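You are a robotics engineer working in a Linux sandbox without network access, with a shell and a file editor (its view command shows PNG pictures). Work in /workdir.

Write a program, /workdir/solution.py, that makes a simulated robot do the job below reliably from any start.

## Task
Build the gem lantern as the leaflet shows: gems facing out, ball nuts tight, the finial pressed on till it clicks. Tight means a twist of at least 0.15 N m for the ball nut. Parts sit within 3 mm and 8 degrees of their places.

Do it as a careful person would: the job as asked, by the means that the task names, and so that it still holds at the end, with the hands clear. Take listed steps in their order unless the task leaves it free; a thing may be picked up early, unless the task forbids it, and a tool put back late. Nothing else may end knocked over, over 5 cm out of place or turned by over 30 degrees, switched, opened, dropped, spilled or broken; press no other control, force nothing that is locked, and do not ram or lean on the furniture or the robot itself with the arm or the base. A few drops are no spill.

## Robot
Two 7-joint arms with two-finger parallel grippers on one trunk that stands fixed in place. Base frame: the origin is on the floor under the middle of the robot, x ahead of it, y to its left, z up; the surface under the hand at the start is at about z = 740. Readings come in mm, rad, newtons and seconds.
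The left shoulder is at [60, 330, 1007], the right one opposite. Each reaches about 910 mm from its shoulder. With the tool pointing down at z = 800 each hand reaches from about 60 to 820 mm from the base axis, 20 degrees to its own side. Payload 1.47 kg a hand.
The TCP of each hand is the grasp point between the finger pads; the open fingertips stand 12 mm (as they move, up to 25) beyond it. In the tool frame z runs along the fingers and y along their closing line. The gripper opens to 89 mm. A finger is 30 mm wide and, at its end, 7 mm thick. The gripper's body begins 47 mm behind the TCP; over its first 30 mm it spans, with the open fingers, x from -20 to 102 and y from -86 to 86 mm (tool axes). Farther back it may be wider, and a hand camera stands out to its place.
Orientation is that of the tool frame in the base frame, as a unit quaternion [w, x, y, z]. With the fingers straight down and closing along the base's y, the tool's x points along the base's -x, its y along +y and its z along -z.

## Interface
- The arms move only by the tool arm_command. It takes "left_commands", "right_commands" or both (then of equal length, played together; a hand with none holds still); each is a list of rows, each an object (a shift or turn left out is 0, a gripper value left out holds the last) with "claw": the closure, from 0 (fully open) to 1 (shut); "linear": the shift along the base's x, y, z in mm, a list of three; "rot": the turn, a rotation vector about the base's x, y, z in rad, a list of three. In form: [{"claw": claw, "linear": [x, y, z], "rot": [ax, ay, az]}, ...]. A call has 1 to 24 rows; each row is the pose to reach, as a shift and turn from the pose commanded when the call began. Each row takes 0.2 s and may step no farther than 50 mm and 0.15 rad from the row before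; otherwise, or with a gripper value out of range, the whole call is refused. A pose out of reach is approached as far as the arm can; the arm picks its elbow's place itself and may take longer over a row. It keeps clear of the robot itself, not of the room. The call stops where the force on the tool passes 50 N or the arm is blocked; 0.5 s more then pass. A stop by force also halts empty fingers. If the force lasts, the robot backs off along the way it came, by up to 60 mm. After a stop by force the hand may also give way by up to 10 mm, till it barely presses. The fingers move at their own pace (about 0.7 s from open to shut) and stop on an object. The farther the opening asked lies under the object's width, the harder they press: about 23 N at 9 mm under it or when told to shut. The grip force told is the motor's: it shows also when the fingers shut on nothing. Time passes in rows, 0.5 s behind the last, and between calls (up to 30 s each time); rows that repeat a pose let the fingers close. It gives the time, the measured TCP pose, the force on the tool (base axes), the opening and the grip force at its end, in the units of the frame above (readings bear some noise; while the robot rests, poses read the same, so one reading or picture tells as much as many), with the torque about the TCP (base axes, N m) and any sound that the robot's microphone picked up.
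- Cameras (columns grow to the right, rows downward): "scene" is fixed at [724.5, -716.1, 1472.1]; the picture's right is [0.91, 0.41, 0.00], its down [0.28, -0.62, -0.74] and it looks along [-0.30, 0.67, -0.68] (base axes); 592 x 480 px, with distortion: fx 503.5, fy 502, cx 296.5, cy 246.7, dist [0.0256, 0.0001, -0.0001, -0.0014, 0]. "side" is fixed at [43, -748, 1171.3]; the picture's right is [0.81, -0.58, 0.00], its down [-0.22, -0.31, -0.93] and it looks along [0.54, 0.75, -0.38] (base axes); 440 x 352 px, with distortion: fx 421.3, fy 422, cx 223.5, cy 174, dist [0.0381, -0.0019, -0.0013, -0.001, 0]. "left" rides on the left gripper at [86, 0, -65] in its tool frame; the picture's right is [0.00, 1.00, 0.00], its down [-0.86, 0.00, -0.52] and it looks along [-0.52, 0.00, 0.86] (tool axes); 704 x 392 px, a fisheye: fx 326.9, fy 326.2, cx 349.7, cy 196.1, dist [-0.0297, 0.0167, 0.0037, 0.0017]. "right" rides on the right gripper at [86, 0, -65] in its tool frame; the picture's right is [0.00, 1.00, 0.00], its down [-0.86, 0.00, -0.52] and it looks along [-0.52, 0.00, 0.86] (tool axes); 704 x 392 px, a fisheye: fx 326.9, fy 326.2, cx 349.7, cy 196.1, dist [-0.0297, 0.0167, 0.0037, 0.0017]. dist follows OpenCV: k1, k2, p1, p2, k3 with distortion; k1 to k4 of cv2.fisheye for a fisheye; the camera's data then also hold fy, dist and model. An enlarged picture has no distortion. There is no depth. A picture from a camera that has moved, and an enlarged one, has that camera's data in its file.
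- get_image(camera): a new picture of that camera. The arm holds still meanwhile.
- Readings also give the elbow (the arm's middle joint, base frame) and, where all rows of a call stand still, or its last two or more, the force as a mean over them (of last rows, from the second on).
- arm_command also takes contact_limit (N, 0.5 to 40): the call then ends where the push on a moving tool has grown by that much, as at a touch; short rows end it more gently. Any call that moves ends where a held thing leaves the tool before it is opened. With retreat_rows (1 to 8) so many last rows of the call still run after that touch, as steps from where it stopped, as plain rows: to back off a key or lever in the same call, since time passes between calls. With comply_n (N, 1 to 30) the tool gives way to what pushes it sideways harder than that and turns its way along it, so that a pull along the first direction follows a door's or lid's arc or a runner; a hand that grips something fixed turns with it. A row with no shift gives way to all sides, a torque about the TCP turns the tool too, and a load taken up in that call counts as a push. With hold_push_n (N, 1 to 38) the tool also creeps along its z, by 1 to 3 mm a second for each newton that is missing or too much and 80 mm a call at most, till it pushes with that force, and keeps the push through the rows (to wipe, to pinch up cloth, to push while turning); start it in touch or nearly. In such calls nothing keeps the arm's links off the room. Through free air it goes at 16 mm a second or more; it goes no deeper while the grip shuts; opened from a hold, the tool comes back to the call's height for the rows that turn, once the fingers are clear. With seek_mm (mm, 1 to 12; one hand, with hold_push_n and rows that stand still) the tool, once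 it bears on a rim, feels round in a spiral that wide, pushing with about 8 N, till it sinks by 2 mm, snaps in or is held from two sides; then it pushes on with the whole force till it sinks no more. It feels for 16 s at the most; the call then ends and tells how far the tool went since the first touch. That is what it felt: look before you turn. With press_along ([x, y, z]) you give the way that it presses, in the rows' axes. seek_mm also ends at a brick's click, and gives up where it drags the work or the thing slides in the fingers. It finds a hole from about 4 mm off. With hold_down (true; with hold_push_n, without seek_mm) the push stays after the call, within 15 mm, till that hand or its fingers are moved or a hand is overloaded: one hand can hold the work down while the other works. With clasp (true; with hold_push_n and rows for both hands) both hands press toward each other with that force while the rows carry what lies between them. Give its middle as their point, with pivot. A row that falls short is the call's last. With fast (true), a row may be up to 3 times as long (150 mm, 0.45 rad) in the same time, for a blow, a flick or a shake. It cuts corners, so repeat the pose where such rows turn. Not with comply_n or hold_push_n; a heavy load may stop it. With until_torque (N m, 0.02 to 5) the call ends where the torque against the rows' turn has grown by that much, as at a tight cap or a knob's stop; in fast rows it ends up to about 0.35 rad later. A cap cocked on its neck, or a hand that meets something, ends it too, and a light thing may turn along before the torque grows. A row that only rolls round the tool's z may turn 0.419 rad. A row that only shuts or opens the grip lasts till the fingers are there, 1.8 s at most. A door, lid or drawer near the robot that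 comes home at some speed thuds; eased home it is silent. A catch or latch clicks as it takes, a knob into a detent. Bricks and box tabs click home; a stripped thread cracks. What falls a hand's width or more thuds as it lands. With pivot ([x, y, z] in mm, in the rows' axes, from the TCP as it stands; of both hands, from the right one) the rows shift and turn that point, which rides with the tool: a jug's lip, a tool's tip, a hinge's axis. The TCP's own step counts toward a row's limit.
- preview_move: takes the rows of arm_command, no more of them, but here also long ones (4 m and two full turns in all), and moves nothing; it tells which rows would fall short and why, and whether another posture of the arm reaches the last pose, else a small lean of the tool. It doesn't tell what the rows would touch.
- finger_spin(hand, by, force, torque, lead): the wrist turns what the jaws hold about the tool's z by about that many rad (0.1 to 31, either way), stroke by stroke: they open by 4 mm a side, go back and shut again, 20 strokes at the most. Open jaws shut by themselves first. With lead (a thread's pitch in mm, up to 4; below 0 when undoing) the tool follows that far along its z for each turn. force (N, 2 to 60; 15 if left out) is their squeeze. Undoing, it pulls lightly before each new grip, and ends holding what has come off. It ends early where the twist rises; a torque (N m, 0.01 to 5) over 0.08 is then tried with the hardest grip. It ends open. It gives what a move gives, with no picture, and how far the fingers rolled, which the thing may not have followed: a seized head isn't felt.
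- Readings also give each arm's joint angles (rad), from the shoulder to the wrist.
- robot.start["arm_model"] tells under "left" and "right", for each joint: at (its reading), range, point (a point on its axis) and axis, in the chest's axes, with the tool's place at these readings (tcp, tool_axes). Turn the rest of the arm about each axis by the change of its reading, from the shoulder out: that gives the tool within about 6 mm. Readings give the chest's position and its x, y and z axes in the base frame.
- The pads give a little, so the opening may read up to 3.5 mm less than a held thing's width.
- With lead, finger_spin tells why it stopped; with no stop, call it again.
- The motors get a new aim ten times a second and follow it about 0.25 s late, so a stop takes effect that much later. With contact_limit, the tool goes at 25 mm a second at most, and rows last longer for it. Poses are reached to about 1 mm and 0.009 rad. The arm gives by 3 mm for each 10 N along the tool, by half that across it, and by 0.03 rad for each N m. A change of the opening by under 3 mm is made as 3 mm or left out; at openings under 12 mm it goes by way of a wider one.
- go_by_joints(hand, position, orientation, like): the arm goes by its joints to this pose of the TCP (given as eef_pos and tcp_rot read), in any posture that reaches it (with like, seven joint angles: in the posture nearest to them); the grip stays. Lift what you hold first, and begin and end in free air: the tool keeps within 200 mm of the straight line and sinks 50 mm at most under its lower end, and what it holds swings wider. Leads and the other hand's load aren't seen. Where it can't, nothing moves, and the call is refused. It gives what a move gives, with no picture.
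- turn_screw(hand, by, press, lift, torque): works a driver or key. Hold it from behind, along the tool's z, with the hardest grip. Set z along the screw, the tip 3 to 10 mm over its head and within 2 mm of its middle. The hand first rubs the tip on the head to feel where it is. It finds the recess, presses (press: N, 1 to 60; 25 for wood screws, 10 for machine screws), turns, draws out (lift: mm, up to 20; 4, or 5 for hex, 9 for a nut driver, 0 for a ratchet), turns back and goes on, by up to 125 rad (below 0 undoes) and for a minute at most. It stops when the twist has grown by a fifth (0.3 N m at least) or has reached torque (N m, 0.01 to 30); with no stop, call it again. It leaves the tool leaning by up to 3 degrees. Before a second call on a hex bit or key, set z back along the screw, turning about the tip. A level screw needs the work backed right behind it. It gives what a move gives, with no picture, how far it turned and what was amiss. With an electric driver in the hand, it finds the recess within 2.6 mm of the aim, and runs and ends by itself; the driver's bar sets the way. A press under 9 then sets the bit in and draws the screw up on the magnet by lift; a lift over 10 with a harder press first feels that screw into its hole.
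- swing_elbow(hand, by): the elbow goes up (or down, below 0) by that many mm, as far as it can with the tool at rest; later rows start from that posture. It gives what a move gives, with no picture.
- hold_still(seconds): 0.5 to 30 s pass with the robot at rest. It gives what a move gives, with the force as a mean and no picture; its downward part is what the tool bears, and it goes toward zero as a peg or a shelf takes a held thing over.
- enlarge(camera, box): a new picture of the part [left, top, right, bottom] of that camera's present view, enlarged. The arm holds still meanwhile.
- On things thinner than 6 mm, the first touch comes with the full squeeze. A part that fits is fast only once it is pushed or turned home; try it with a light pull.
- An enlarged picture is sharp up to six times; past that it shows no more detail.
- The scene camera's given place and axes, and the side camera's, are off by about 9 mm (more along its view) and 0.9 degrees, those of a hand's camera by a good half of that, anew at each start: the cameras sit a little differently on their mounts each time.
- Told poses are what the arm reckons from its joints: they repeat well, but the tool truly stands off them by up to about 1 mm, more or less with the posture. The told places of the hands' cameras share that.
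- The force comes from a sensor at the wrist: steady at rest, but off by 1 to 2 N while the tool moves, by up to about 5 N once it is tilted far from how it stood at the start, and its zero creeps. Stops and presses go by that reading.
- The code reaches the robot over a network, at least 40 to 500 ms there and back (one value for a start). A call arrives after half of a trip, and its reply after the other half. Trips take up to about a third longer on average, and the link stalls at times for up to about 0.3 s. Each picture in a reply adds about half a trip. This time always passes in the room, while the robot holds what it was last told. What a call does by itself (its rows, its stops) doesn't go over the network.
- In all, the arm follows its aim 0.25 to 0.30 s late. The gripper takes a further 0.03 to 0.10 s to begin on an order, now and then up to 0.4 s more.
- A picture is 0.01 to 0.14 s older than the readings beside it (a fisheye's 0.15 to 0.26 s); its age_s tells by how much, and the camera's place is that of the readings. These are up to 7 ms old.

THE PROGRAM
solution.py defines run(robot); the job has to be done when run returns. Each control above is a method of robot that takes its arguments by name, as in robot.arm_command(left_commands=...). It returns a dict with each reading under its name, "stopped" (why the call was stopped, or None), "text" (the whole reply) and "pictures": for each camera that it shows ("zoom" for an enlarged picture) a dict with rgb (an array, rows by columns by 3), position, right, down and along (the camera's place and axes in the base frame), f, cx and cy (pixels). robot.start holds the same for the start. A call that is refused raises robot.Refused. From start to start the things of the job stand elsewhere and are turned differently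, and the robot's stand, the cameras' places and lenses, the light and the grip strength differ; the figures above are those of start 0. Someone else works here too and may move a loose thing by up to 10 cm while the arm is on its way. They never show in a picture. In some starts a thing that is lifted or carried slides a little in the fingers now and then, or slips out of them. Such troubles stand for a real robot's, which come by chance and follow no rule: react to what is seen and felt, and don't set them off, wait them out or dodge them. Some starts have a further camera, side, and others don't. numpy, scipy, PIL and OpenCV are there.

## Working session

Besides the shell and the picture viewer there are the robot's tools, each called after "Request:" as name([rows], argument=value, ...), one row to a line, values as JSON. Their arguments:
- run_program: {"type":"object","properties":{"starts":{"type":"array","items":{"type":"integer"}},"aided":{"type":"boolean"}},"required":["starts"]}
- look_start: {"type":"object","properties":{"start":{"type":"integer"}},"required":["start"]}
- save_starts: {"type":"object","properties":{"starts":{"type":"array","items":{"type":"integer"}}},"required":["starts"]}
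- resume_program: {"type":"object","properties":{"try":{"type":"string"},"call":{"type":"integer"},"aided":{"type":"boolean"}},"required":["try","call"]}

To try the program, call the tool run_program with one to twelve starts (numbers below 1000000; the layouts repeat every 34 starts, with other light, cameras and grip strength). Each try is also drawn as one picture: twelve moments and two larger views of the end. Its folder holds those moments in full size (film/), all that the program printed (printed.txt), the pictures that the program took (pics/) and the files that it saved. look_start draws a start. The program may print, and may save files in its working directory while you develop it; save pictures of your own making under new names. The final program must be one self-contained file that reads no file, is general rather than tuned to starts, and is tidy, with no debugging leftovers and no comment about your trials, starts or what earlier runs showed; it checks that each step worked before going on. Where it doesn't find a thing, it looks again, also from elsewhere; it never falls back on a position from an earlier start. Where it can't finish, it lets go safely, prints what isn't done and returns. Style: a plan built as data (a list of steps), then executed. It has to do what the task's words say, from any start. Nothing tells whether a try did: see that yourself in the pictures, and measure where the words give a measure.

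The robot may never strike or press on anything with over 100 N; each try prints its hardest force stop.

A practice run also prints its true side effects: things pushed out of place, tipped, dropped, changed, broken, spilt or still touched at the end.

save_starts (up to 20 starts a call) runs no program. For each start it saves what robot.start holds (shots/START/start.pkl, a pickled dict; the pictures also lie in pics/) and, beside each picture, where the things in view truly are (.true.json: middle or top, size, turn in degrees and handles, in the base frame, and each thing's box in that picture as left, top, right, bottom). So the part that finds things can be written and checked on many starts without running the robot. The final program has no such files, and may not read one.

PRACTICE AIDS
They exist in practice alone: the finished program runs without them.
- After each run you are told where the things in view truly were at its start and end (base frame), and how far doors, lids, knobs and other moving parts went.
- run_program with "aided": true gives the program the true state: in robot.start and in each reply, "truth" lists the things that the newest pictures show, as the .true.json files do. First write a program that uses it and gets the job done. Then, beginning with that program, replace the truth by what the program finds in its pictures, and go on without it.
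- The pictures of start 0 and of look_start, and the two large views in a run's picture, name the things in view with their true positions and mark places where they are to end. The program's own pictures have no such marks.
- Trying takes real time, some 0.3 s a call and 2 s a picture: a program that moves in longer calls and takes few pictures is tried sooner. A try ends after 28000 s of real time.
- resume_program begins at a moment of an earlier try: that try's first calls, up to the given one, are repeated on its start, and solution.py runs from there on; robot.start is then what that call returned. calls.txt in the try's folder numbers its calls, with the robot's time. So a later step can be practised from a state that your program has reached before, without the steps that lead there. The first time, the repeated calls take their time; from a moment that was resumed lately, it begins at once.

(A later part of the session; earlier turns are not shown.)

Request:
run_program(starts=[408,411,414,417,420,423,426,429,430,433,436,439])

```text
start 408: the program ran to its end; ended at 2102 s after 893 calls; force stops 0; side effects: none; picture: runs/039_start408/film.png
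truly, at the start (base frame, mm): lantern base middle [682.0, 92.0, 804.0], turned -114.0 degrees; grooved post middle [472.0, 397.0, 802.0], turned -72.0 degrees; gem pane middle [446.0, 285.0, 793.0], turned -88.0 degrees; grooved post middle [521.0, 414.0, 802.0], turned -72.0 degrees; gem pane middle [494.0, 287.0, 793.0], turned -88.0 degrees; grooved post middle [570.0, 430.0, 802.0], turned -72.0 degrees; gem pane middle [590.0, 290.0, 793.0], turned -88.0 degrees; grooved post middle [619.0, 446.0, 802.0], turned -72.0 degrees; gem pane middle [542.0, 288.0, 793.0], turned -88.0 degrees; votive holder middle [676.0, -75.0, 756.0], turned 73.0 degrees; votive candle middle [779.0, -281.0, 779.0], turned 120.0 degrees; lantern top middle [484.0, -8.0, 749.0], turned -155.0 degrees; lantern dome middle [435.0, -337.0, 762.0], turned -138.0 degrees; ball nut middle [586.0, -316.0, 752.0], turned -24.0 degrees; ball nut middle [586.0, -374.0, 752.0], turned -92.0 degrees; ball nut middle [844.0, -129.0, 752.0], turned 117.0 degrees
truly, at the end (base frame, mm): lantern base middle [624.0, 111.0, 804.0], turned -114.0 degrees; grooved post middle [602.0, 169.0, 804.0], turned -24.0 degrees; gem pane middle [665.0, 93.0, 805.0], turned 66.0 degrees; grooved post middle [566.0, 89.0, 804.0], turned -24.0 degrees; gem pane middle [606.0, 70.0, 805.0], turned -24.0 degrees; grooved post middle [646.0, 53.0, 804.0], turned -24.0 degrees; gem pane middle [583.0, 129.0, 805.0], turned -114.0 degrees; grooved post middle [682.0, 134.0, 804.0], turned -23.0 degrees; gem pane middle [642.0, 152.0, 805.0], turned 156.0 degrees; votive holder middle [625.0, 111.0, 774.0], turned 140.0 degrees; votive candle middle [625.0, 111.0, 801.0], turned -159.0 degrees; lantern top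 middle [624.0, 111.0, 863.0], turned -114.0 degrees; lantern dome middle [625.0, 110.0, 887.0], turned -102.0 degrees; ball nut middle [646.0, 53.0, 871.0], turned -17.0 degrees; ball nut middle [566.0, 89.0, 871.0], turned -99.0 degrees; ball nut middle [682.0, 134.0, 871.0], turned 108.0 degrees
The lantern is built.

start 411: the program ran to its end; ended at 2202 s after 830 calls; force stops 0; side effects: none; picture: runs/039_start411/film.png
truly, at the start (base frame, mm): lantern base middle [623.0, 103.0, 804.0], turned 175.0 degrees; grooved post middle [437.0, 366.0, 802.0], turned -80.0 degrees; gem pane middle [557.0, 246.0, 793.0], turned -92.0 degrees; grooved post middle [488.0, 375.0, 802.0], turned -80.0 degrees; gem pane middle [605.0, 245.0, 793.0], turned -92.0 degrees; grooved post middle [539.0, 384.0, 802.0], turned -80.0 degrees; gem pane middle [701.0, 242.0, 793.0], turned -92.0 degrees; grooved post middle [591.0, 393.0, 802.0], turned -80.0 degrees; gem pane middle [653.0, 243.0, 793.0], turned -92.0 degrees; votive holder middle [390.0, -127.0, 756.0], turned 144.0 degrees; votive candle middle [501.0, 57.0, 779.0], turned -45.0 degrees; lantern top middle [517.0, -81.0, 749.0], turned 27.0 degrees; lantern dome middle [770.0, -182.0, 762.0], turned 11.0 degrees; ball nut middle [397.0, -309.0, 752.0], turned 28.0 degrees; ball nut middle [642.0, -171.0, 752.0], turned -82.0 degrees; ball nut middle [484.0, -201.0, 752.0], turned 40.0 degrees
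truly, at the end (base frame, mm): lantern base middle [623.0, 103.0, 804.0], turned 174.0 degrees; grooved post middle [575.0, 63.0, 804.0], turned -97.0 degrees; gem pane middle [579.0, 107.0, 805.0], turned -96.0 degrees; grooved post middle [584.0, 151.0, 804.0], turned -96.0 degrees; gem pane middle [619.0, 57.0, 805.0], turned -6.0 degrees; grooved post middle [663.0, 54.0, 804.0], turned -96.0 degrees; gem pane middle [669.0, 98.0, 805.0], turned 84.0 degrees; grooved post middle [672.0, 142.0, 804.0], turned -95.0 degrees; gem pane middle [629.0, 148.0, 805.0], turned 174.0 degrees; votive holder middle [624.0, 102.0, 774.0], turned -177.0 degrees; votive candle middle [624.0, 103.0, 801.0], turned -20.0 degrees; lantern top middle [624.0, 103.0, 863.0], turned 84.0 degrees; lantern dome middle [624.0, 102.0, 887.0], turned 35.0 degrees; ball nut middle [663.0, 55.0, 871.0], turned 84.0 degrees; ball nut middle [575.0, 63.0, 871.0], turned -98.0 degrees; ball nut middle [584.0, 151.0, 871.0], turned 53.0 degrees
The lantern is built.

start 414: the program ran to its end; ended at 2102 s after 869 calls; force stops 0; side effects: none; picture: runs/039_start414/film.png
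truly, at the start (base frame, mm): lantern base middle [566.0, 73.0, 804.0], turned -5.0 degrees; grooved post middle [543.0, 424.0, 802.0], turned -101.0 degrees; gem pane middle [534.0, 257.0, 793.0], turned -77.0 degrees; grooved post middle [594.0, 414.0, 802.0], turned -101.0 degrees; gem pane middle [581.0, 267.0, 793.0], turned -77.0 degrees; grooved post middle [644.0, 404.0, 802.0], turned -101.0 degrees; gem pane middle [675.0, 289.0, 793.0], turned -77.0 degrees; grooved post middle [695.0, 393.0, 802.0], turned -101.0 degrees; gem pane middle [628.0, 278.0, 793.0], turned -77.0 degrees; votive holder middle [733.0, 148.0, 756.0], turned -111.0 degrees; votive candle middle [721.0, 2.0, 779.0], turned 109.0 degrees; lantern top middle [508.0, -130.0, 749.0], turned -20.0 degrees; lantern dome middle [641.0, -233.0, 762.0], turned 101.0 degrees; ball nut middle [778.0, -371.0, 752.0], turned -12.0 degrees; ball nut middle [754.0, -104.0, 752.0], turned -178.0 degrees; ball nut middle [704.0, -135.0, 752.0], turned 36.0 degrees
truly, at the end (base frame, mm): lantern base middle [567.0, 75.0, 804.0], turned -6.0 degrees; grooved post middle [519.0, 36.0, 804.0], turned -97.0 degrees; gem pane middle [613.0, 69.0, 805.0], turned 84.0 degrees; grooved post middle [528.0, 123.0, 804.0], turned -7.0 degrees; gem pane middle [563.0, 29.0, 805.0], turned -7.0 degrees; grooved post middle [606.0, 25.0, 804.0], turned -97.0 degrees; gem pane middle [522.0, 79.0, 805.0], turned -97.0 degrees; grooved post middle [616.0, 113.0, 804.0], turned -96.0 degrees; gem pane middle [573.0, 120.0, 805.0], turned 173.0 degrees; votive holder middle [568.0, 75.0, 774.0], turned -117.0 degrees; votive candle middle [568.0, 75.0, 801.0], turned -153.0 degrees; lantern top middle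 [567.0, 75.0, 863.0], turned -7.0 degrees; lantern dome middle [568.0, 75.0, 887.0], turned 109.0 degrees; ball nut middle [606.0, 26.0, 871.0], turned -47.0 degrees; ball nut middle [616.0, 113.0, 871.0], turned 160.0 degrees; ball nut middle [528.0, 123.0, 871.0], turned 10.0 degrees
The lantern is built.

start 417: the program ran to its end; ended at 2245 s after 839 calls; force stops 0; side effects: none; picture: runs/039_start417/film.png
truly, at the start (base frame, mm): lantern base middle [484.0, 97.0, 804.0], turned 151.0 degrees; grooved post middle [542.0, 456.0, 802.0], turned -111.0 degrees; gem pane middle [538.0, 283.0, 793.0], turned -91.0 degrees; grooved post middle [590.0, 437.0, 802.0], turned -111.0 degrees; gem pane middle [586.0, 282.0, 793.0], turned -91.0 degrees; grooved post middle [638.0, 418.0, 802.0], turned -111.0 degrees; gem pane middle [682.0, 279.0, 793.0], turned -91.0 degrees; grooved post middle [686.0, 399.0, 802.0], turned -111.0 degrees; gem pane middle [634.0, 280.0, 793.0], turned -91.0 degrees; votive holder middle [633.0, 49.0, 756.0], turned -129.0 degrees; votive candle middle [641.0, -38.0, 779.0], turned 43.0 degrees; lantern top middle [492.0, -156.0, 749.0], turned -102.0 degrees; lantern dome middle [473.0, -279.0, 762.0], turned 21.0 degrees; ball nut middle [390.0, -135.0, 752.0], turned 149.0 degrees; ball nut middle [754.0, -45.0, 752.0], turned 22.0 degrees; ball nut middle [753.0, 29.0, 752.0], turned -49.0 degrees
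truly, at the end (base frame, mm): lantern base middle [484.0, 97.0, 804.0], turned 150.0 degrees; grooved post middle [424.0, 80.0, 804.0], turned -123.0 degrees; gem pane middle [445.0, 120.0, 805.0], turned -119.0 degrees; grooved post middle [467.0, 157.0, 804.0], turned -28.0 degrees; gem pane middle [462.0, 57.0, 805.0], turned -29.0 degrees; grooved post middle [501.0, 37.0, 804.0], turned -30.0 degrees; gem pane middle [524.0, 75.0, 805.0], turned 60.0 degrees; grooved post middle [545.0, 113.0, 804.0], turned -120.0 degrees; gem pane middle [507.0, 136.0, 805.0], turned 150.0 degrees; votive holder middle [485.0, 97.0, 774.0], turned -113.0 degrees; votive candle middle [485.0, 97.0, 801.0], turned 43.0 degrees; lantern top middle [484.0, 97.0, 863.0], turned -120.0 degrees; lantern dome middle [485.0, 97.0, 887.0], turned 37.0 degrees; ball nut middle [468.0, 157.0, 871.0], turned 144.0 degrees; ball nut middle [501.0, 37.0, 871.0], turned -52.0 degrees; ball nut middle [544.0, 114.0, 871.0], turned -19.0 degrees
The lantern is built.

start 420: the program ran to its end; ended at 2007 s after 923 calls; force stops 0; side effects: none; picture: runs/039_start420/film.png
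truly, at the start (base frame, mm): lantern base middle [464.0, 149.0, 804.0], turned 32.0 degrees; grooved post middle [415.0, 493.0, 802.0], turned -118.0 degrees; gem pane middle [517.0, 298.0, 793.0], turned -89.0 degrees; grooved post middle [461.0, 468.0, 802.0], turned -118.0 degrees; gem pane middle [565.0, 299.0, 793.0], turned -89.0 degrees; grooved post middle [506.0, 444.0, 802.0], turned -118.0 degrees; gem pane middle [661.0, 300.0, 793.0], turned -89.0 degrees; grooved post middle [552.0, 420.0, 802.0], turned -118.0 degrees; gem pane middle [613.0, 299.0, 793.0], turned -89.0 degrees; votive holder middle [594.0, 62.0, 756.0], turned 70.0 degrees; votive candle middle [596.0, -10.0, 779.0], turned 140.0 degrees; lantern top middle [452.0, -101.0, 749.0], turned -78.0 degrees; lantern dome middle [728.0, -148.0, 762.0], turned 153.0 degrees; ball nut middle [552.0, -155.0, 752.0], turned 66.0 degrees; ball nut middle [662.0, 95.0, 752.0], turned 107.0 degrees; ball nut middle [460.0, -290.0, 752.0], turned 46.0 degrees
truly, at the end (base frame, mm): lantern base middle [465.0, 148.0, 804.0], turned 31.0 degrees; grooved post middle [525.0, 133.0, 804.0], turned -147.0 degrees; gem pane middle [441.0, 186.0, 805.0], turned -149.0 degrees; grooved post middle [450.0, 87.0, 804.0], turned -151.0 degrees; gem pane middle [426.0, 124.0, 805.0], turned -58.0 degrees; grooved post middle [404.0, 162.0, 804.0], turned -59.0 degrees; gem pane middle [488.0, 108.0, 805.0], turned 31.0 degrees; grooved post middle [479.0, 208.0, 804.0], turned -57.0 degrees; gem pane middle [503.0, 171.0, 805.0], turned 121.0 degrees; votive holder middle [465.0, 148.0, 774.0], turned 134.0 degrees; votive candle middle [465.0, 148.0, 801.0], turned 156.0 degrees; lantern top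 middle [464.0, 147.0, 863.0], turned -59.0 degrees; lantern dome middle [465.0, 148.0, 887.0], turned 169.0 degrees; ball nut middle [404.0, 162.0, 871.0], turned 56.0 degrees; ball nut middle [479.0, 208.0, 871.0], turned 95.0 degrees; ball nut middle [450.0, 87.0, 871.0], turned 34.0 degrees
The lantern is built.

start 423: the program ran to its end; ended at 2344 s after 925 calls; force stops 0; side effects: none; picture: runs/039_start423/film.png
truly, at the start (base frame, mm): lantern base middle [693.0, 141.0, 804.0], turned 170.0 degrees; grooved post middle [475.0, 473.0, 802.0], turned -86.0 degrees; gem pane middle [550.0, 330.0, 793.0], turned -83.0 degrees; grooved post middle [527.0, 477.0, 802.0], turned -86.0 degrees; gem pane middle [597.0, 336.0, 793.0], turned -83.0 degrees; grooved post middle [578.0, 480.0, 802.0], turned -86.0 degrees; gem pane middle [693.0, 347.0, 793.0], turned -83.0 degrees; grooved post middle [630.0, 484.0, 802.0], turned -86.0 degrees; gem pane middle [645.0, 341.0, 793.0], turned -83.0 degrees; votive holder middle [520.0, 166.0, 756.0], turned -22.0 degrees; votive candle middle [592.0, -241.0, 779.0], turned 73.0 degrees; lantern top middle [511.0, -43.0, 749.0], turned -129.0 degrees; lantern dome middle [417.0, -207.0, 762.0], turned -40.0 degrees; ball nut middle [831.0, -89.0, 752.0], turned -136.0 degrees; ball nut middle [729.0, -200.0, 752.0], turned 62.0 degrees; ball nut middle [629.0, 13.0, 752.0], turned 44.0 degrees
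truly, at the end (base frame, mm): lantern base middle [640.0, 169.0, 804.0], turned 170.0 degrees; grooved post middle [691.0, 205.0, 804.0], turned -99.0 degrees; gem pane middle [595.0, 177.0, 805.0], turned -100.0 degrees; grooved post middle [675.0, 118.0, 804.0], turned -10.0 degrees; gem pane middle [631.0, 124.0, 805.0], turned -10.0 degrees; grooved post middle [604.0, 221.0, 804.0], turned -10.0 degrees; gem pane middle [685.0, 161.0, 805.0], turned 79.0 degrees; grooved post middle [588.0, 134.0, 804.0], turned -101.0 degrees; gem pane middle [648.0, 214.0, 805.0], turned 169.0 degrees; votive holder middle [640.0, 169.0, 774.0], turned 43.0 degrees; votive candle middle [641.0, 169.0, 801.0], turned 167.0 degrees; lantern top middle [641.0, 170.0, 863.0], turned -100.0 degrees; lantern dome middle [641.0, 170.0, 887.0], turned 11.0 degrees; ball nut middle [691.0, 205.0, 871.0], turned -147.0 degrees; ball nut middle [675.0, 118.0, 871.0], turned 55.0 degrees; ball nut middle [604.0, 221.0, 871.0], turned 36.0 degrees
The lantern is built.

start 426: the program ran to its end; ended at 2307 s after 1028 calls; force stops 0; side effects: none; picture: runs/039_start426/film.png
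truly, at the start (base frame, mm): lantern base middle [478.0, 119.0, 804.0], turned 67.0 degrees; grooved post middle [566.0, 475.0, 802.0], turned -93.0 degrees; gem pane middle [532.0, 326.0, 793.0], turned -102.0 degrees; grooved post middle [618.0, 472.0, 802.0], turned -93.0 degrees; gem pane middle [579.0, 316.0, 793.0], turned -102.0 degrees; grooved post middle [670.0, 469.0, 802.0], turned -93.0 degrees; gem pane middle [673.0, 297.0, 793.0], turned -102.0 degrees; grooved post middle [722.0, 466.0, 802.0], turned -93.0 degrees; gem pane middle [626.0, 307.0, 793.0], turned -102.0 degrees; votive holder middle [644.0, 84.0, 756.0], turned 153.0 degrees; votive candle middle [385.0, -174.0, 779.0], turned -85.0 degrees; lantern top middle [425.0, -64.0, 749.0], turned 83.0 degrees; lantern dome middle [459.0, -224.0, 762.0], turned 126.0 degrees; ball nut middle [690.0, -251.0, 752.0], turned 85.0 degrees; ball nut middle [633.0, 9.0, 752.0], turned 57.0 degrees; ball nut middle [735.0, 111.0, 752.0], turned -173.0 degrees
truly, at the end (base frame, mm): lantern base middle [480.0, 120.0, 804.0], turned 68.0 degrees; grooved post middle [456.0, 178.0, 804.0], turned -20.0 degrees; gem pane middle [439.0, 137.0, 805.0], turned -112.0 degrees; grooved post middle [423.0, 96.0, 804.0], turned -23.0 degrees; gem pane middle [497.0, 162.0, 805.0], turned -22.0 degrees; grooved post middle [504.0, 63.0, 804.0], turned -22.0 degrees; gem pane middle [522.0, 103.0, 805.0], turned 68.0 degrees; grooved post middle [537.0, 145.0, 804.0], turned -110.0 degrees; gem pane middle [463.0, 77.0, 805.0], turned -22.0 degrees; votive holder middle [481.0, 120.0, 774.0], turned -169.0 degrees; votive candle middle [481.0, 120.0, 801.0], turned -17.0 degrees; lantern top middle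 [481.0, 120.0, 863.0], turned 158.0 degrees; lantern dome middle [480.0, 121.0, 887.0], turned 153.0 degrees; ball nut middle [423.0, 96.0, 871.0], turned 79.0 degrees; ball nut middle [456.0, 177.0, 871.0], turned 38.0 degrees; ball nut middle [537.0, 145.0, 871.0], turned -166.0 degrees
The lantern is built.

start 429: the program ran to its end; ended at 2156 s after 943 calls; force stops 0; side effects: none; picture: runs/039_start429/film.png
truly, at the start (base frame, mm): lantern base middle [558.0, 149.0, 804.0], turned 93.0 degrees; grooved post middle [554.0, 477.0, 802.0], turned -83.0 degrees; gem pane middle [543.0, 291.0, 793.0], turned -70.0 degrees; grooved post middle [605.0, 483.0, 802.0], turned -83.0 degrees; gem pane middle [588.0, 308.0, 793.0], turned -70.0 degrees; grooved post middle [657.0, 490.0, 802.0], turned -83.0 degrees; gem pane middle [678.0, 340.0, 793.0], turned -70.0 degrees; grooved post middle [708.0, 496.0, 802.0], turned -83.0 degrees; gem pane middle [633.0, 324.0, 793.0], turned -70.0 degrees; votive holder middle [738.0, -38.0, 756.0], turned -64.0 degrees; votive candle middle [730.0, 141.0, 779.0], turned 123.0 degrees; lantern top middle [518.0, -55.0, 749.0], turned -90.0 degrees; lantern dome middle [816.0, -84.0, 762.0], turned 12.0 degrees; ball nut middle [728.0, -277.0, 752.0], turned 9.0 degrees; ball nut middle [486.0, -147.0, 752.0], turned 69.0 degrees; ball nut middle [459.0, 130.0, 752.0], turned 179.0 degrees
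truly, at the end (base frame, mm): lantern base middle [557.0, 148.0, 804.0], turned 94.0 degrees; grooved post middle [599.0, 195.0, 804.0], turned -88.0 degrees; gem pane middle [561.0, 102.0, 805.0], turned 4.0 degrees; grooved post middle [511.0, 189.0, 804.0], turned -89.0 degrees; gem pane middle [603.0, 151.0, 805.0], turned 94.0 degrees; grooved post middle [516.0, 101.0, 804.0], turned -87.0 degrees; gem pane middle [555.0, 194.0, 805.0], turned -176.0 degrees; grooved post middle [604.0, 107.0, 804.0], turned -86.0 degrees; gem pane middle [512.0, 145.0, 805.0], turned -86.0 degrees; votive holder middle [557.0, 148.0, 774.0], turned -1.0 degrees; votive candle middle [558.0, 148.0, 801.0], turned 127.0 degrees; lantern top middle [556.0, 148.0, 863.0], turned 4.0 degrees; lantern dome middle [556.0, 149.0, 887.0], turned 17.0 degrees; ball nut middle [516.0, 101.0, 871.0], turned -1.0 degrees; ball nut middle [599.0, 195.0, 871.0], turned 89.0 degrees; ball nut middle [604.0, 107.0, 871.0], turned -12.0 degrees
The lantern is built.

start 430: the program ran to its end; ended at 2115 s after 902 calls; force stops 0; side effects: none; picture: runs/039_start430/film.png
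truly, at the start (base frame, mm): lantern base middle [628.0, -45.0, 804.0], turned 176.0 degrees; grooved post middle [540.0, 362.0, 802.0], turned -110.0 degrees; gem pane middle [688.0, 153.0, 793.0], turned -83.0 degrees; grooved post middle [588.0, 344.0, 802.0], turned -110.0 degrees; gem pane middle [736.0, 159.0, 793.0], turned -83.0 degrees; grooved post middle [637.0, 326.0, 802.0], turned -110.0 degrees; gem pane middle [831.0, 172.0, 793.0], turned -83.0 degrees; grooved post middle [685.0, 308.0, 802.0], turned -110.0 degrees; gem pane middle [784.0, 165.0, 793.0], turned -83.0 degrees; votive holder middle [512.0, 43.0, 756.0], turned 16.0 degrees; votive candle middle [489.0, -105.0, 779.0], turned -163.0 degrees; lantern top middle [557.0, -234.0, 749.0], turned -4.0 degrees; lantern dome middle [733.0, -367.0, 762.0], turned -16.0 degrees; ball nut middle [715.0, -166.0, 752.0], turned 176.0 degrees; ball nut middle [601.0, -432.0, 752.0], turned -96.0 degrees; ball nut middle [514.0, -344.0, 752.0], turned 64.0 degrees
truly, at the end (base frame, mm): lantern base middle [603.0, 20.0, 804.0], turned 176.0 degrees; grooved post middle [650.0, 61.0, 804.0], turned -94.0 degrees; gem pane middle [559.0, 24.0, 805.0], turned -94.0 degrees; grooved post middle [563.0, 67.0, 804.0], turned -95.0 degrees; gem pane middle [600.0, -25.0, 805.0], turned -4.0 degrees; grooved post middle [557.0, -20.0, 804.0], turned -95.0 degrees; gem pane middle [649.0, 17.0, 805.0], turned 86.0 degrees; grooved post middle [644.0, -27.0, 804.0], turned -96.0 degrees; gem pane middle [607.0, 65.0, 805.0], turned 176.0 degrees; votive holder middle [604.0, 20.0, 774.0], turned 27.0 degrees; votive candle middle [603.0, 20.0, 801.0], turned -152.0 degrees; lantern top middle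 [604.0, 20.0, 863.0], turned -4.0 degrees; lantern dome middle [603.0, 20.0, 887.0], turned 9.0 degrees; ball nut middle [651.0, 61.0, 871.0], turned 155.0 degrees; ball nut middle [563.0, 68.0, 871.0], turned -128.0 degrees; ball nut middle [556.0, -20.0, 871.0], turned 63.0 degrees
The lantern is built.

start 433: the program ran to its end; ended at 2021 s after 900 calls; force stops 0; side effects: none; picture: runs/039_start433/film.png
truly, at the start (base frame, mm): lantern base middle [559.0, 123.0, 804.0], turned -3.0 degrees; grooved post middle [591.0, 435.0, 802.0], turned -88.0 degrees; gem pane middle [556.0, 342.0, 793.0], turned -120.0 degrees; grooved post middle [643.0, 437.0, 802.0], turned -88.0 degrees; gem pane middle [598.0, 318.0, 793.0], turned -120.0 degrees; grooved post middle [695.0, 439.0, 802.0], turned -88.0 degrees; gem pane middle [681.0, 270.0, 793.0], turned -120.0 degrees; grooved post middle [747.0, 442.0, 802.0], turned -88.0 degrees; gem pane middle [639.0, 294.0, 793.0], turned -120.0 degrees; votive holder middle [688.0, 129.0, 756.0], turned -16.0 degrees; votive candle middle [723.0, -261.0, 779.0], turned -15.0 degrees; lantern top middle [550.0, -65.0, 749.0], turned 120.0 degrees; lantern dome middle [452.0, -281.0, 762.0], turned 96.0 degrees; ball nut middle [746.0, -71.0, 752.0], turned -169.0 degrees; ball nut middle [428.0, 8.0, 752.0], turned 117.0 degrees; ball nut middle [667.0, -46.0, 752.0], turned -57.0 degrees
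truly, at the end (base frame, mm): lantern base middle [558.0, 121.0, 804.0], turned -4.0 degrees; grooved post middle [517.0, 169.0, 804.0], turned -94.0 degrees; gem pane middle [513.0, 124.0, 805.0], turned -94.0 degrees; grooved post middle [511.0, 80.0, 804.0], turned -94.0 degrees; gem pane middle [561.0, 167.0, 805.0], turned 176.0 degrees; grooved post middle [600.0, 74.0, 804.0], turned -94.0 degrees; gem pane middle [604.0, 118.0, 805.0], turned 86.0 degrees; grooved post middle [606.0, 162.0, 804.0], turned -93.0 degrees; gem pane middle [556.0, 76.0, 805.0], turned -4.0 degrees; votive holder middle [559.0, 121.0, 774.0], turned -19.0 degrees; votive candle middle [559.0, 121.0, 801.0], turned 11.0 degrees; lantern top middle [559.0, 121.0, 863.0], turned 177.0 degrees; lantern dome middle [559.0, 121.0, 887.0], turned 108.0 degrees; ball nut middle [605.0, 162.0, 871.0], turned 172.0 degrees; ball nut middle [518.0, 168.0, 871.0], turned -171.0 degrees; ball nut middle [599.0, 74.0, 871.0], turned -89.0 degrees
The lantern is built.

start 436: the program ran to its end; ended at 1865 s after 798 calls; force stops 0; side effects: none; picture: runs/039_start436/film.png
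truly, at the start (base frame, mm): lantern base middle [466.0, 141.0, 804.0], turned 126.0 degrees; grooved post middle [527.0, 478.0, 802.0], turned -119.0 degrees; gem pane middle [545.0, 294.0, 793.0], turned -89.0 degrees; grooved post middle [572.0, 453.0, 802.0], turned -119.0 degrees; gem pane middle [593.0, 295.0, 793.0], turned -89.0 degrees; grooved post middle [618.0, 428.0, 802.0], turned -119.0 degrees; gem pane middle [689.0, 296.0, 793.0], turned -89.0 degrees; grooved post middle [663.0, 403.0, 802.0], turned -119.0 degrees; gem pane middle [641.0, 295.0, 793.0], turned -89.0 degrees; votive holder middle [674.0, -47.0, 756.0], turned -47.0 degrees; votive candle middle [699.0, 92.0, 779.0], turned -36.0 degrees; lantern top middle [461.0, -115.0, 749.0], turned 165.0 degrees; lantern dome middle [486.0, -241.0, 762.0], turned -102.0 degrees; ball nut middle [571.0, -279.0, 752.0], turned -135.0 degrees; ball nut middle [663.0, -124.0, 752.0], turned 170.0 degrees; ball nut middle [635.0, 156.0, 752.0], turned -120.0 degrees
truly, at the end (base frame, mm): lantern base middle [466.0, 140.0, 804.0], turned 126.0 degrees; grooved post middle [457.0, 78.0, 804.0], turned -144.0 degrees; gem pane middle [440.0, 176.0, 805.0], turned -144.0 degrees; grooved post middle [404.0, 149.0, 804.0], turned -145.0 degrees; gem pane middle [429.0, 113.0, 805.0], turned -54.0 degrees; grooved post middle [476.0, 202.0, 804.0], turned -54.0 degrees; gem pane middle [493.0, 103.0, 805.0], turned 36.0 degrees; grooved post middle [528.0, 131.0, 804.0], turned -142.0 degrees; gem pane middle [503.0, 167.0, 805.0], turned 126.0 degrees; votive holder middle [466.0, 140.0, 774.0], turned -70.0 degrees; votive candle middle [466.0, 139.0, 801.0], turned -30.0 degrees; lantern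 top middle [466.0, 139.0, 863.0], turned -144.0 degrees; lantern dome middle [466.0, 140.0, 887.0], turned -95.0 degrees; ball nut middle [404.0, 150.0, 871.0], turned -143.0 degrees; ball nut middle [527.0, 131.0, 871.0], turned 146.0 degrees; ball nut middle [475.0, 202.0, 871.0], turned -124.0 degrees
The lantern is built.

start 439: the program ran to its end; ended at 2102 s after 879 calls; force stops 0; side effects: none; picture: runs/039_start439/film.png
truly, at the start (base frame, mm): lantern base middle [501.0, 42.0, 804.0], turned 108.0 degrees; grooved post middle [554.0, 340.0, 802.0], turned -79.0 degrees; gem pane middle [587.0, 188.0, 793.0], turned -79.0 degrees; grooved post middle [605.0, 350.0, 802.0], turned -79.0 degrees; gem pane middle [634.0, 197.0, 793.0], turned -79.0 degrees; grooved post middle [656.0, 360.0, 802.0], turned -79.0 degrees; gem pane middle [728.0, 216.0, 793.0], turned -79.0 degrees; grooved post middle [707.0, 370.0, 802.0], turned -79.0 degrees; gem pane middle [681.0, 206.0, 793.0], turned -79.0 degrees; votive holder middle [763.0, -69.0, 756.0], turned -42.0 degrees; votive candle middle [731.0, -234.0, 779.0], turned -33.0 degrees; lantern top middle [508.0, -134.0, 749.0], turned -90.0 degrees; lantern dome middle [670.0, -126.0, 762.0], turned -130.0 degrees; ball nut middle [791.0, -352.0, 752.0], turned 179.0 degrees; ball nut middle [578.0, -243.0, 752.0], turned 169.0 degrees; ball nut middle [751.0, -135.0, 752.0], turned 6.0 degrees
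truly, at the end (base frame, mm): lantern base middle [501.0, 43.0, 804.0], turned 108.0 degrees; grooved post middle [446.0, 71.0, 804.0], turned -74.0 degrees; gem pane middle [488.0, 85.0, 805.0], turned -162.0 degrees; grooved post middle [530.0, 98.0, 804.0], turned -160.0 degrees; gem pane middle [458.0, 28.0, 805.0], turned -72.0 degrees; grooved post middle [473.0, -13.0, 804.0], turned -74.0 degrees; gem pane middle [515.0, -1.0, 805.0], turned 18.0 degrees; grooved post middle [557.0, 14.0, 804.0], turned -71.0 degrees; gem pane middle [545.0, 57.0, 805.0], turned 108.0 degrees; votive holder middle [502.0, 43.0, 774.0], turned -38.0 degrees; votive candle middle [502.0, 43.0, 801.0], turned -1.0 degrees; lantern top middle [502.0, 44.0, 863.0], turned -72.0 degrees; lantern dome middle [502.0, 43.0, 887.0], turned -129.0 degrees; ball nut middle [556.0, 14.0, 871.0], turned 138.0 degrees; ball nut middle [530.0, 98.0, 871.0], turned 159.0 degrees; ball nut middle [473.0, -13.0, 871.0], turned -49.0 degrees
The lantern is built.
```

```bash
cd /workdir; ls runs | tail -20; grep 'TROUBLE\|CRASH' runs/039_*/notes.txt | cut -c1-220; ls runs/039_start426 runs/039_start426/film
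```

```text
037_start391
037_start394
037_start396
037_start398
037_start401
037_start404
037_start407
038_start398
039_start408
039_start411
039_start414
039_start417
039_start420
039_start423
039_start426
039_start429
039_start430
039_start433
039_start436
039_start439
runs/039_start420/notes.txt:TROUBLE 127.1 the holder slipped out of the fingers
runs/039_start420/notes.txt:TROUBLE 787.2 the top slipped out of the fingers
runs/039_start423/notes.txt:TROUBLE 1491.2 the nut is no longer where it was
runs/039_start426/notes.txt:TROUBLE 689.3 the pane slipped out of the fingers
runs/039_start429/notes.txt:TROUBLE 1857.5 the dome is no longer where it was
runs/039_start433/notes.txt:TROUBLE 754.4 the nut is no longer where it was
runs/039_start426:
calls.txt
d001.jpg
d002.jpg
d003.jpg
d004.jpg
d005.jpg
d006.jpg
d007.jpg
d008.jpg
d009.jpg
d010.jpg
d011.jpg
d012.jpg
d013.jpg
d014.jpg
d015.jpg
d016.jpg
d017.jpg
d018.jpg
d019.jpg
d020.jpg
d021.jpg
d022.jpg
d023.jpg
d024.jpg
d025.jpg
d026.jpg
d027.jpg
d028.jpg
d029.jpg
d030.jpg
d031.jpg
d032.jpg
d033.jpg
d034.jpg
d035.jpg
d036.jpg
d037.jpg
d038.jpg
d039.jpg
d040.jpg
d041.jpg
d042.jpg
d043.jpg
d044.jpg
d045.jpg
d046.jpg
d047.jpg
d048.jpg
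d049.jpg
d050.jpg
d051.jpg
d052.jpg
d053.jpg
d054.jpg
d055.jpg
d056.jpg
d057.jpg
d058.jpg
d059.jpg
d060.jpg
d061.jpg
d062.jpg
d063.jpg
d064.jpg
d065.jpg
d066.jpg
d067.jpg
d068.jpg
d069.jpg
d070.jpg
d071.jpg
d072.jpg
d073.jpg
d074.jpg
d075.jpg
d076.jpg
d077.jpg
d078.jpg
d079.jpg
d080.jpg
d081.jpg
d082.jpg
d083.jpg
d084.jpg
d085.jpg
d086.jpg
d087.jpg
d088.jpg
d089.jpg
d090.jpg
d091.jpg
d092.jpg
d093.jpg
d094.jpg
d095.jpg
d096.jpg
d097.jpg
d098.jpg
d099.jpg
d100.jpg
d101.jpg
d102.jpg
d103.jpg
d104.jpg
d105.jpg
d106.jpg
d107.jpg
d108.jpg
d109.jpg
d110.jpg
d111.jpg
d112.jpg
d113.jpg
d114.jpg
d115.jpg
d116.jpg
d117.jpg
d118.jpg
d119.jpg
d120.jpg
d121.jpg
d122.jpg
d123.jpg
d124.jpg
d125.jpg
d126.jpg
d127.jpg
d128.jpg
d129.jpg
d130.jpg
d131.jpg
d132.jpg
d133.jpg
d134.jpg
d135.jpg
d136.jpg
film
film.png
notes.txt
pics
printed.txt
rec.pkl
solution.py
steps.pkl

runs/039_start426/film:
00_0s.png
01_50s.png
02_125s.png
03_201s.png
04_326s.png
05_500s.png
06_769s.png
07_951s.png
08_1170s.png
09_1514s.png
10_1886s.png
11_2307s.png
```

```bash
cd /workdir; cat runs/039_start426/printed.txt | tail -30; grep -n -i 'pane\|gem' runs/039_start426/notes.txt | cut -c1-200 | head -80
```

```text
The lantern is built.
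4:pane rack [((0.66), (0.64), [607.0, 312.0], 0), ((0.41), (0.46), [649.0, 303.0], 0)]
98:plan pane 1.97 ('left', 6, 0) None
100:see pane left [534.95 326.94 746.09] [-1.65  0.98  0.09] 2.21 0.93 d035
101: gems True 0.31
102:see pane left [534.82 327.09 746.54] [-0.13  0.15  0.45] 2.21 0.91 d036
109:  down pane [0. 0.] [ 0.22 -0.5   0.55] [-0.6  0.5  3.8]
110:see pane left [440.06 135.83 757.73] [ 0.15 -3.33 -0.27] 0.79 0.95 d041
112:plan pane 2.91 ('left', 6, 0) None
114:see pane left [628.52 305.32 746.1 ] [-2.17 -1.61  0.1 ] 2.37 0.79 d042
115: gems True 0.35
116:see pane left [628.02 305.25 745.51] [-0.49 -0.07 -0.59] 2.08 0.87 d043
122:  down pane [0. 0.] [ 0.51 -0.49  0.16] [-1.  -0.2  2.5]
123:see pane left [462.83  79.65 757.91] [-0.64  1.25 -0.09] 0.61 0.97 d047
125:plan pane 1.91 ('left', 6, 0) None
127:see pane left [581.41 317.26 746.12] [-2.24  0.81  0.12] 2.6 0.9 d048
128: gems True 0.41
129:see pane left [581.19 317.13 745.87] [-0.22 -0.13 -0.24] 2.43 0.9 d049
132:TROUBLE 689.3 the pane slipped out of the fingers
133:pane rack [((0.76), 0.6, [606.0, 310.0], 0), ((0.79), (0.97), [606.0, 312.0], 0)]
134:pane [((0.44), 0.6, [587.0, 324.0], 5), ((0.94), (0.88), [670.0, 149.0], 90), ((0.97), (0.88), [670.0, 148.0], 90)]
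135:plan pane 33.53 ('left', 76.6, 0) (array([ 572., -122.]), 90)
137:rests pane [(91, (0.99)), (91, (0.96)), (88, (0.15)), (91, (0.38)), (90, (0.14)), (89, (0.95)), (89, (0.15)), (90, (0.39)), (89, (0.14)), (91, (0.99)), (91, (0.07)), (91, (0.38)), (91, (0.11)), (8
138: gems False 0.56
140:plan pane 33.63 ('left', 76.6, 0) (array([ 572., -122.]), 90)
142:see pane left [614.67 227.77 741.08] [-0.33  0.04 -0.11] 89.25 0.96 d051
143:see pane left [615.03 227.82 741.38] [0.36 0.05 0.3 ] 89.15 0.94 d052
146: set pane [0.1  0.01 1.27]
147:plan pane 12.03 ('left', 76.6, 35) (array([583., 317.]), 0)
149:rests pane [(90, (0.95)), (90, (0.95)), (89, (0.14)), (90, (0.4)), (92, (0.14)), (90, (0.95)), (89, (0.16)), (90, (0.4)), (90, (0.13)), (90, (0.99)), (92, (0.08)), (89, (0.69)), (91, (0.07)), (90,
150: gems False 0.62
152:plan pane 12.03 ('left', 76.6, 35) (array([583., 317.]), 0)
154:see pane left [ 572.18 -120.1   740.96] [ 0.54  0.63 -0.45] 89.38 0.95 d054
155:see pane left [ 572.37 -119.85  741.16] [0.18 0.24 0.2 ] 89.4 0.89 d055
161:  down pane [0. 0.] [ 0.13  0.26 -2.95] [ 0.7 -0.9 -1. ]
162:plan pane 1.9 ('left', 6, 0) None
164:see pane left [581.32 316.49 746.19] [0.63 0.67 0.19] 3.62 0.91 d059
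165: gems True 0.41
166:see pane left [581.28 316.34 745.88] [-0.04 -0.15 -0.31] 3.59 0.88 d060
171:  down pane [0. 0.] [ 0.65 -0.16  0.53] [-0.6 -0.3  2.4]
172:see pane left [496.29 159.16 758.14] [-1.53 -0.74  0.14] 0.9 0.95 d063
174:plan pane 1.99 ('left', 6, 0) None
176:see pane left [674.18 295.75 746.19] [-0.47 -0.36  0.19] 3.67 0.93 d064
177: gems True 0.3
178:see pane left [674.58 295.98 745.47] [ 0.41  0.23 -0.72] 3.75 0.9 d065
183:  down pane [0. 0.] [ 0.41 -0.89 -0.01] [-1.   0.3  2.7]
184:see pane left [519.91 102.99 757.9 ] [-1.21 -1.6  -0.1 ] 0.4 0.93 d068
```

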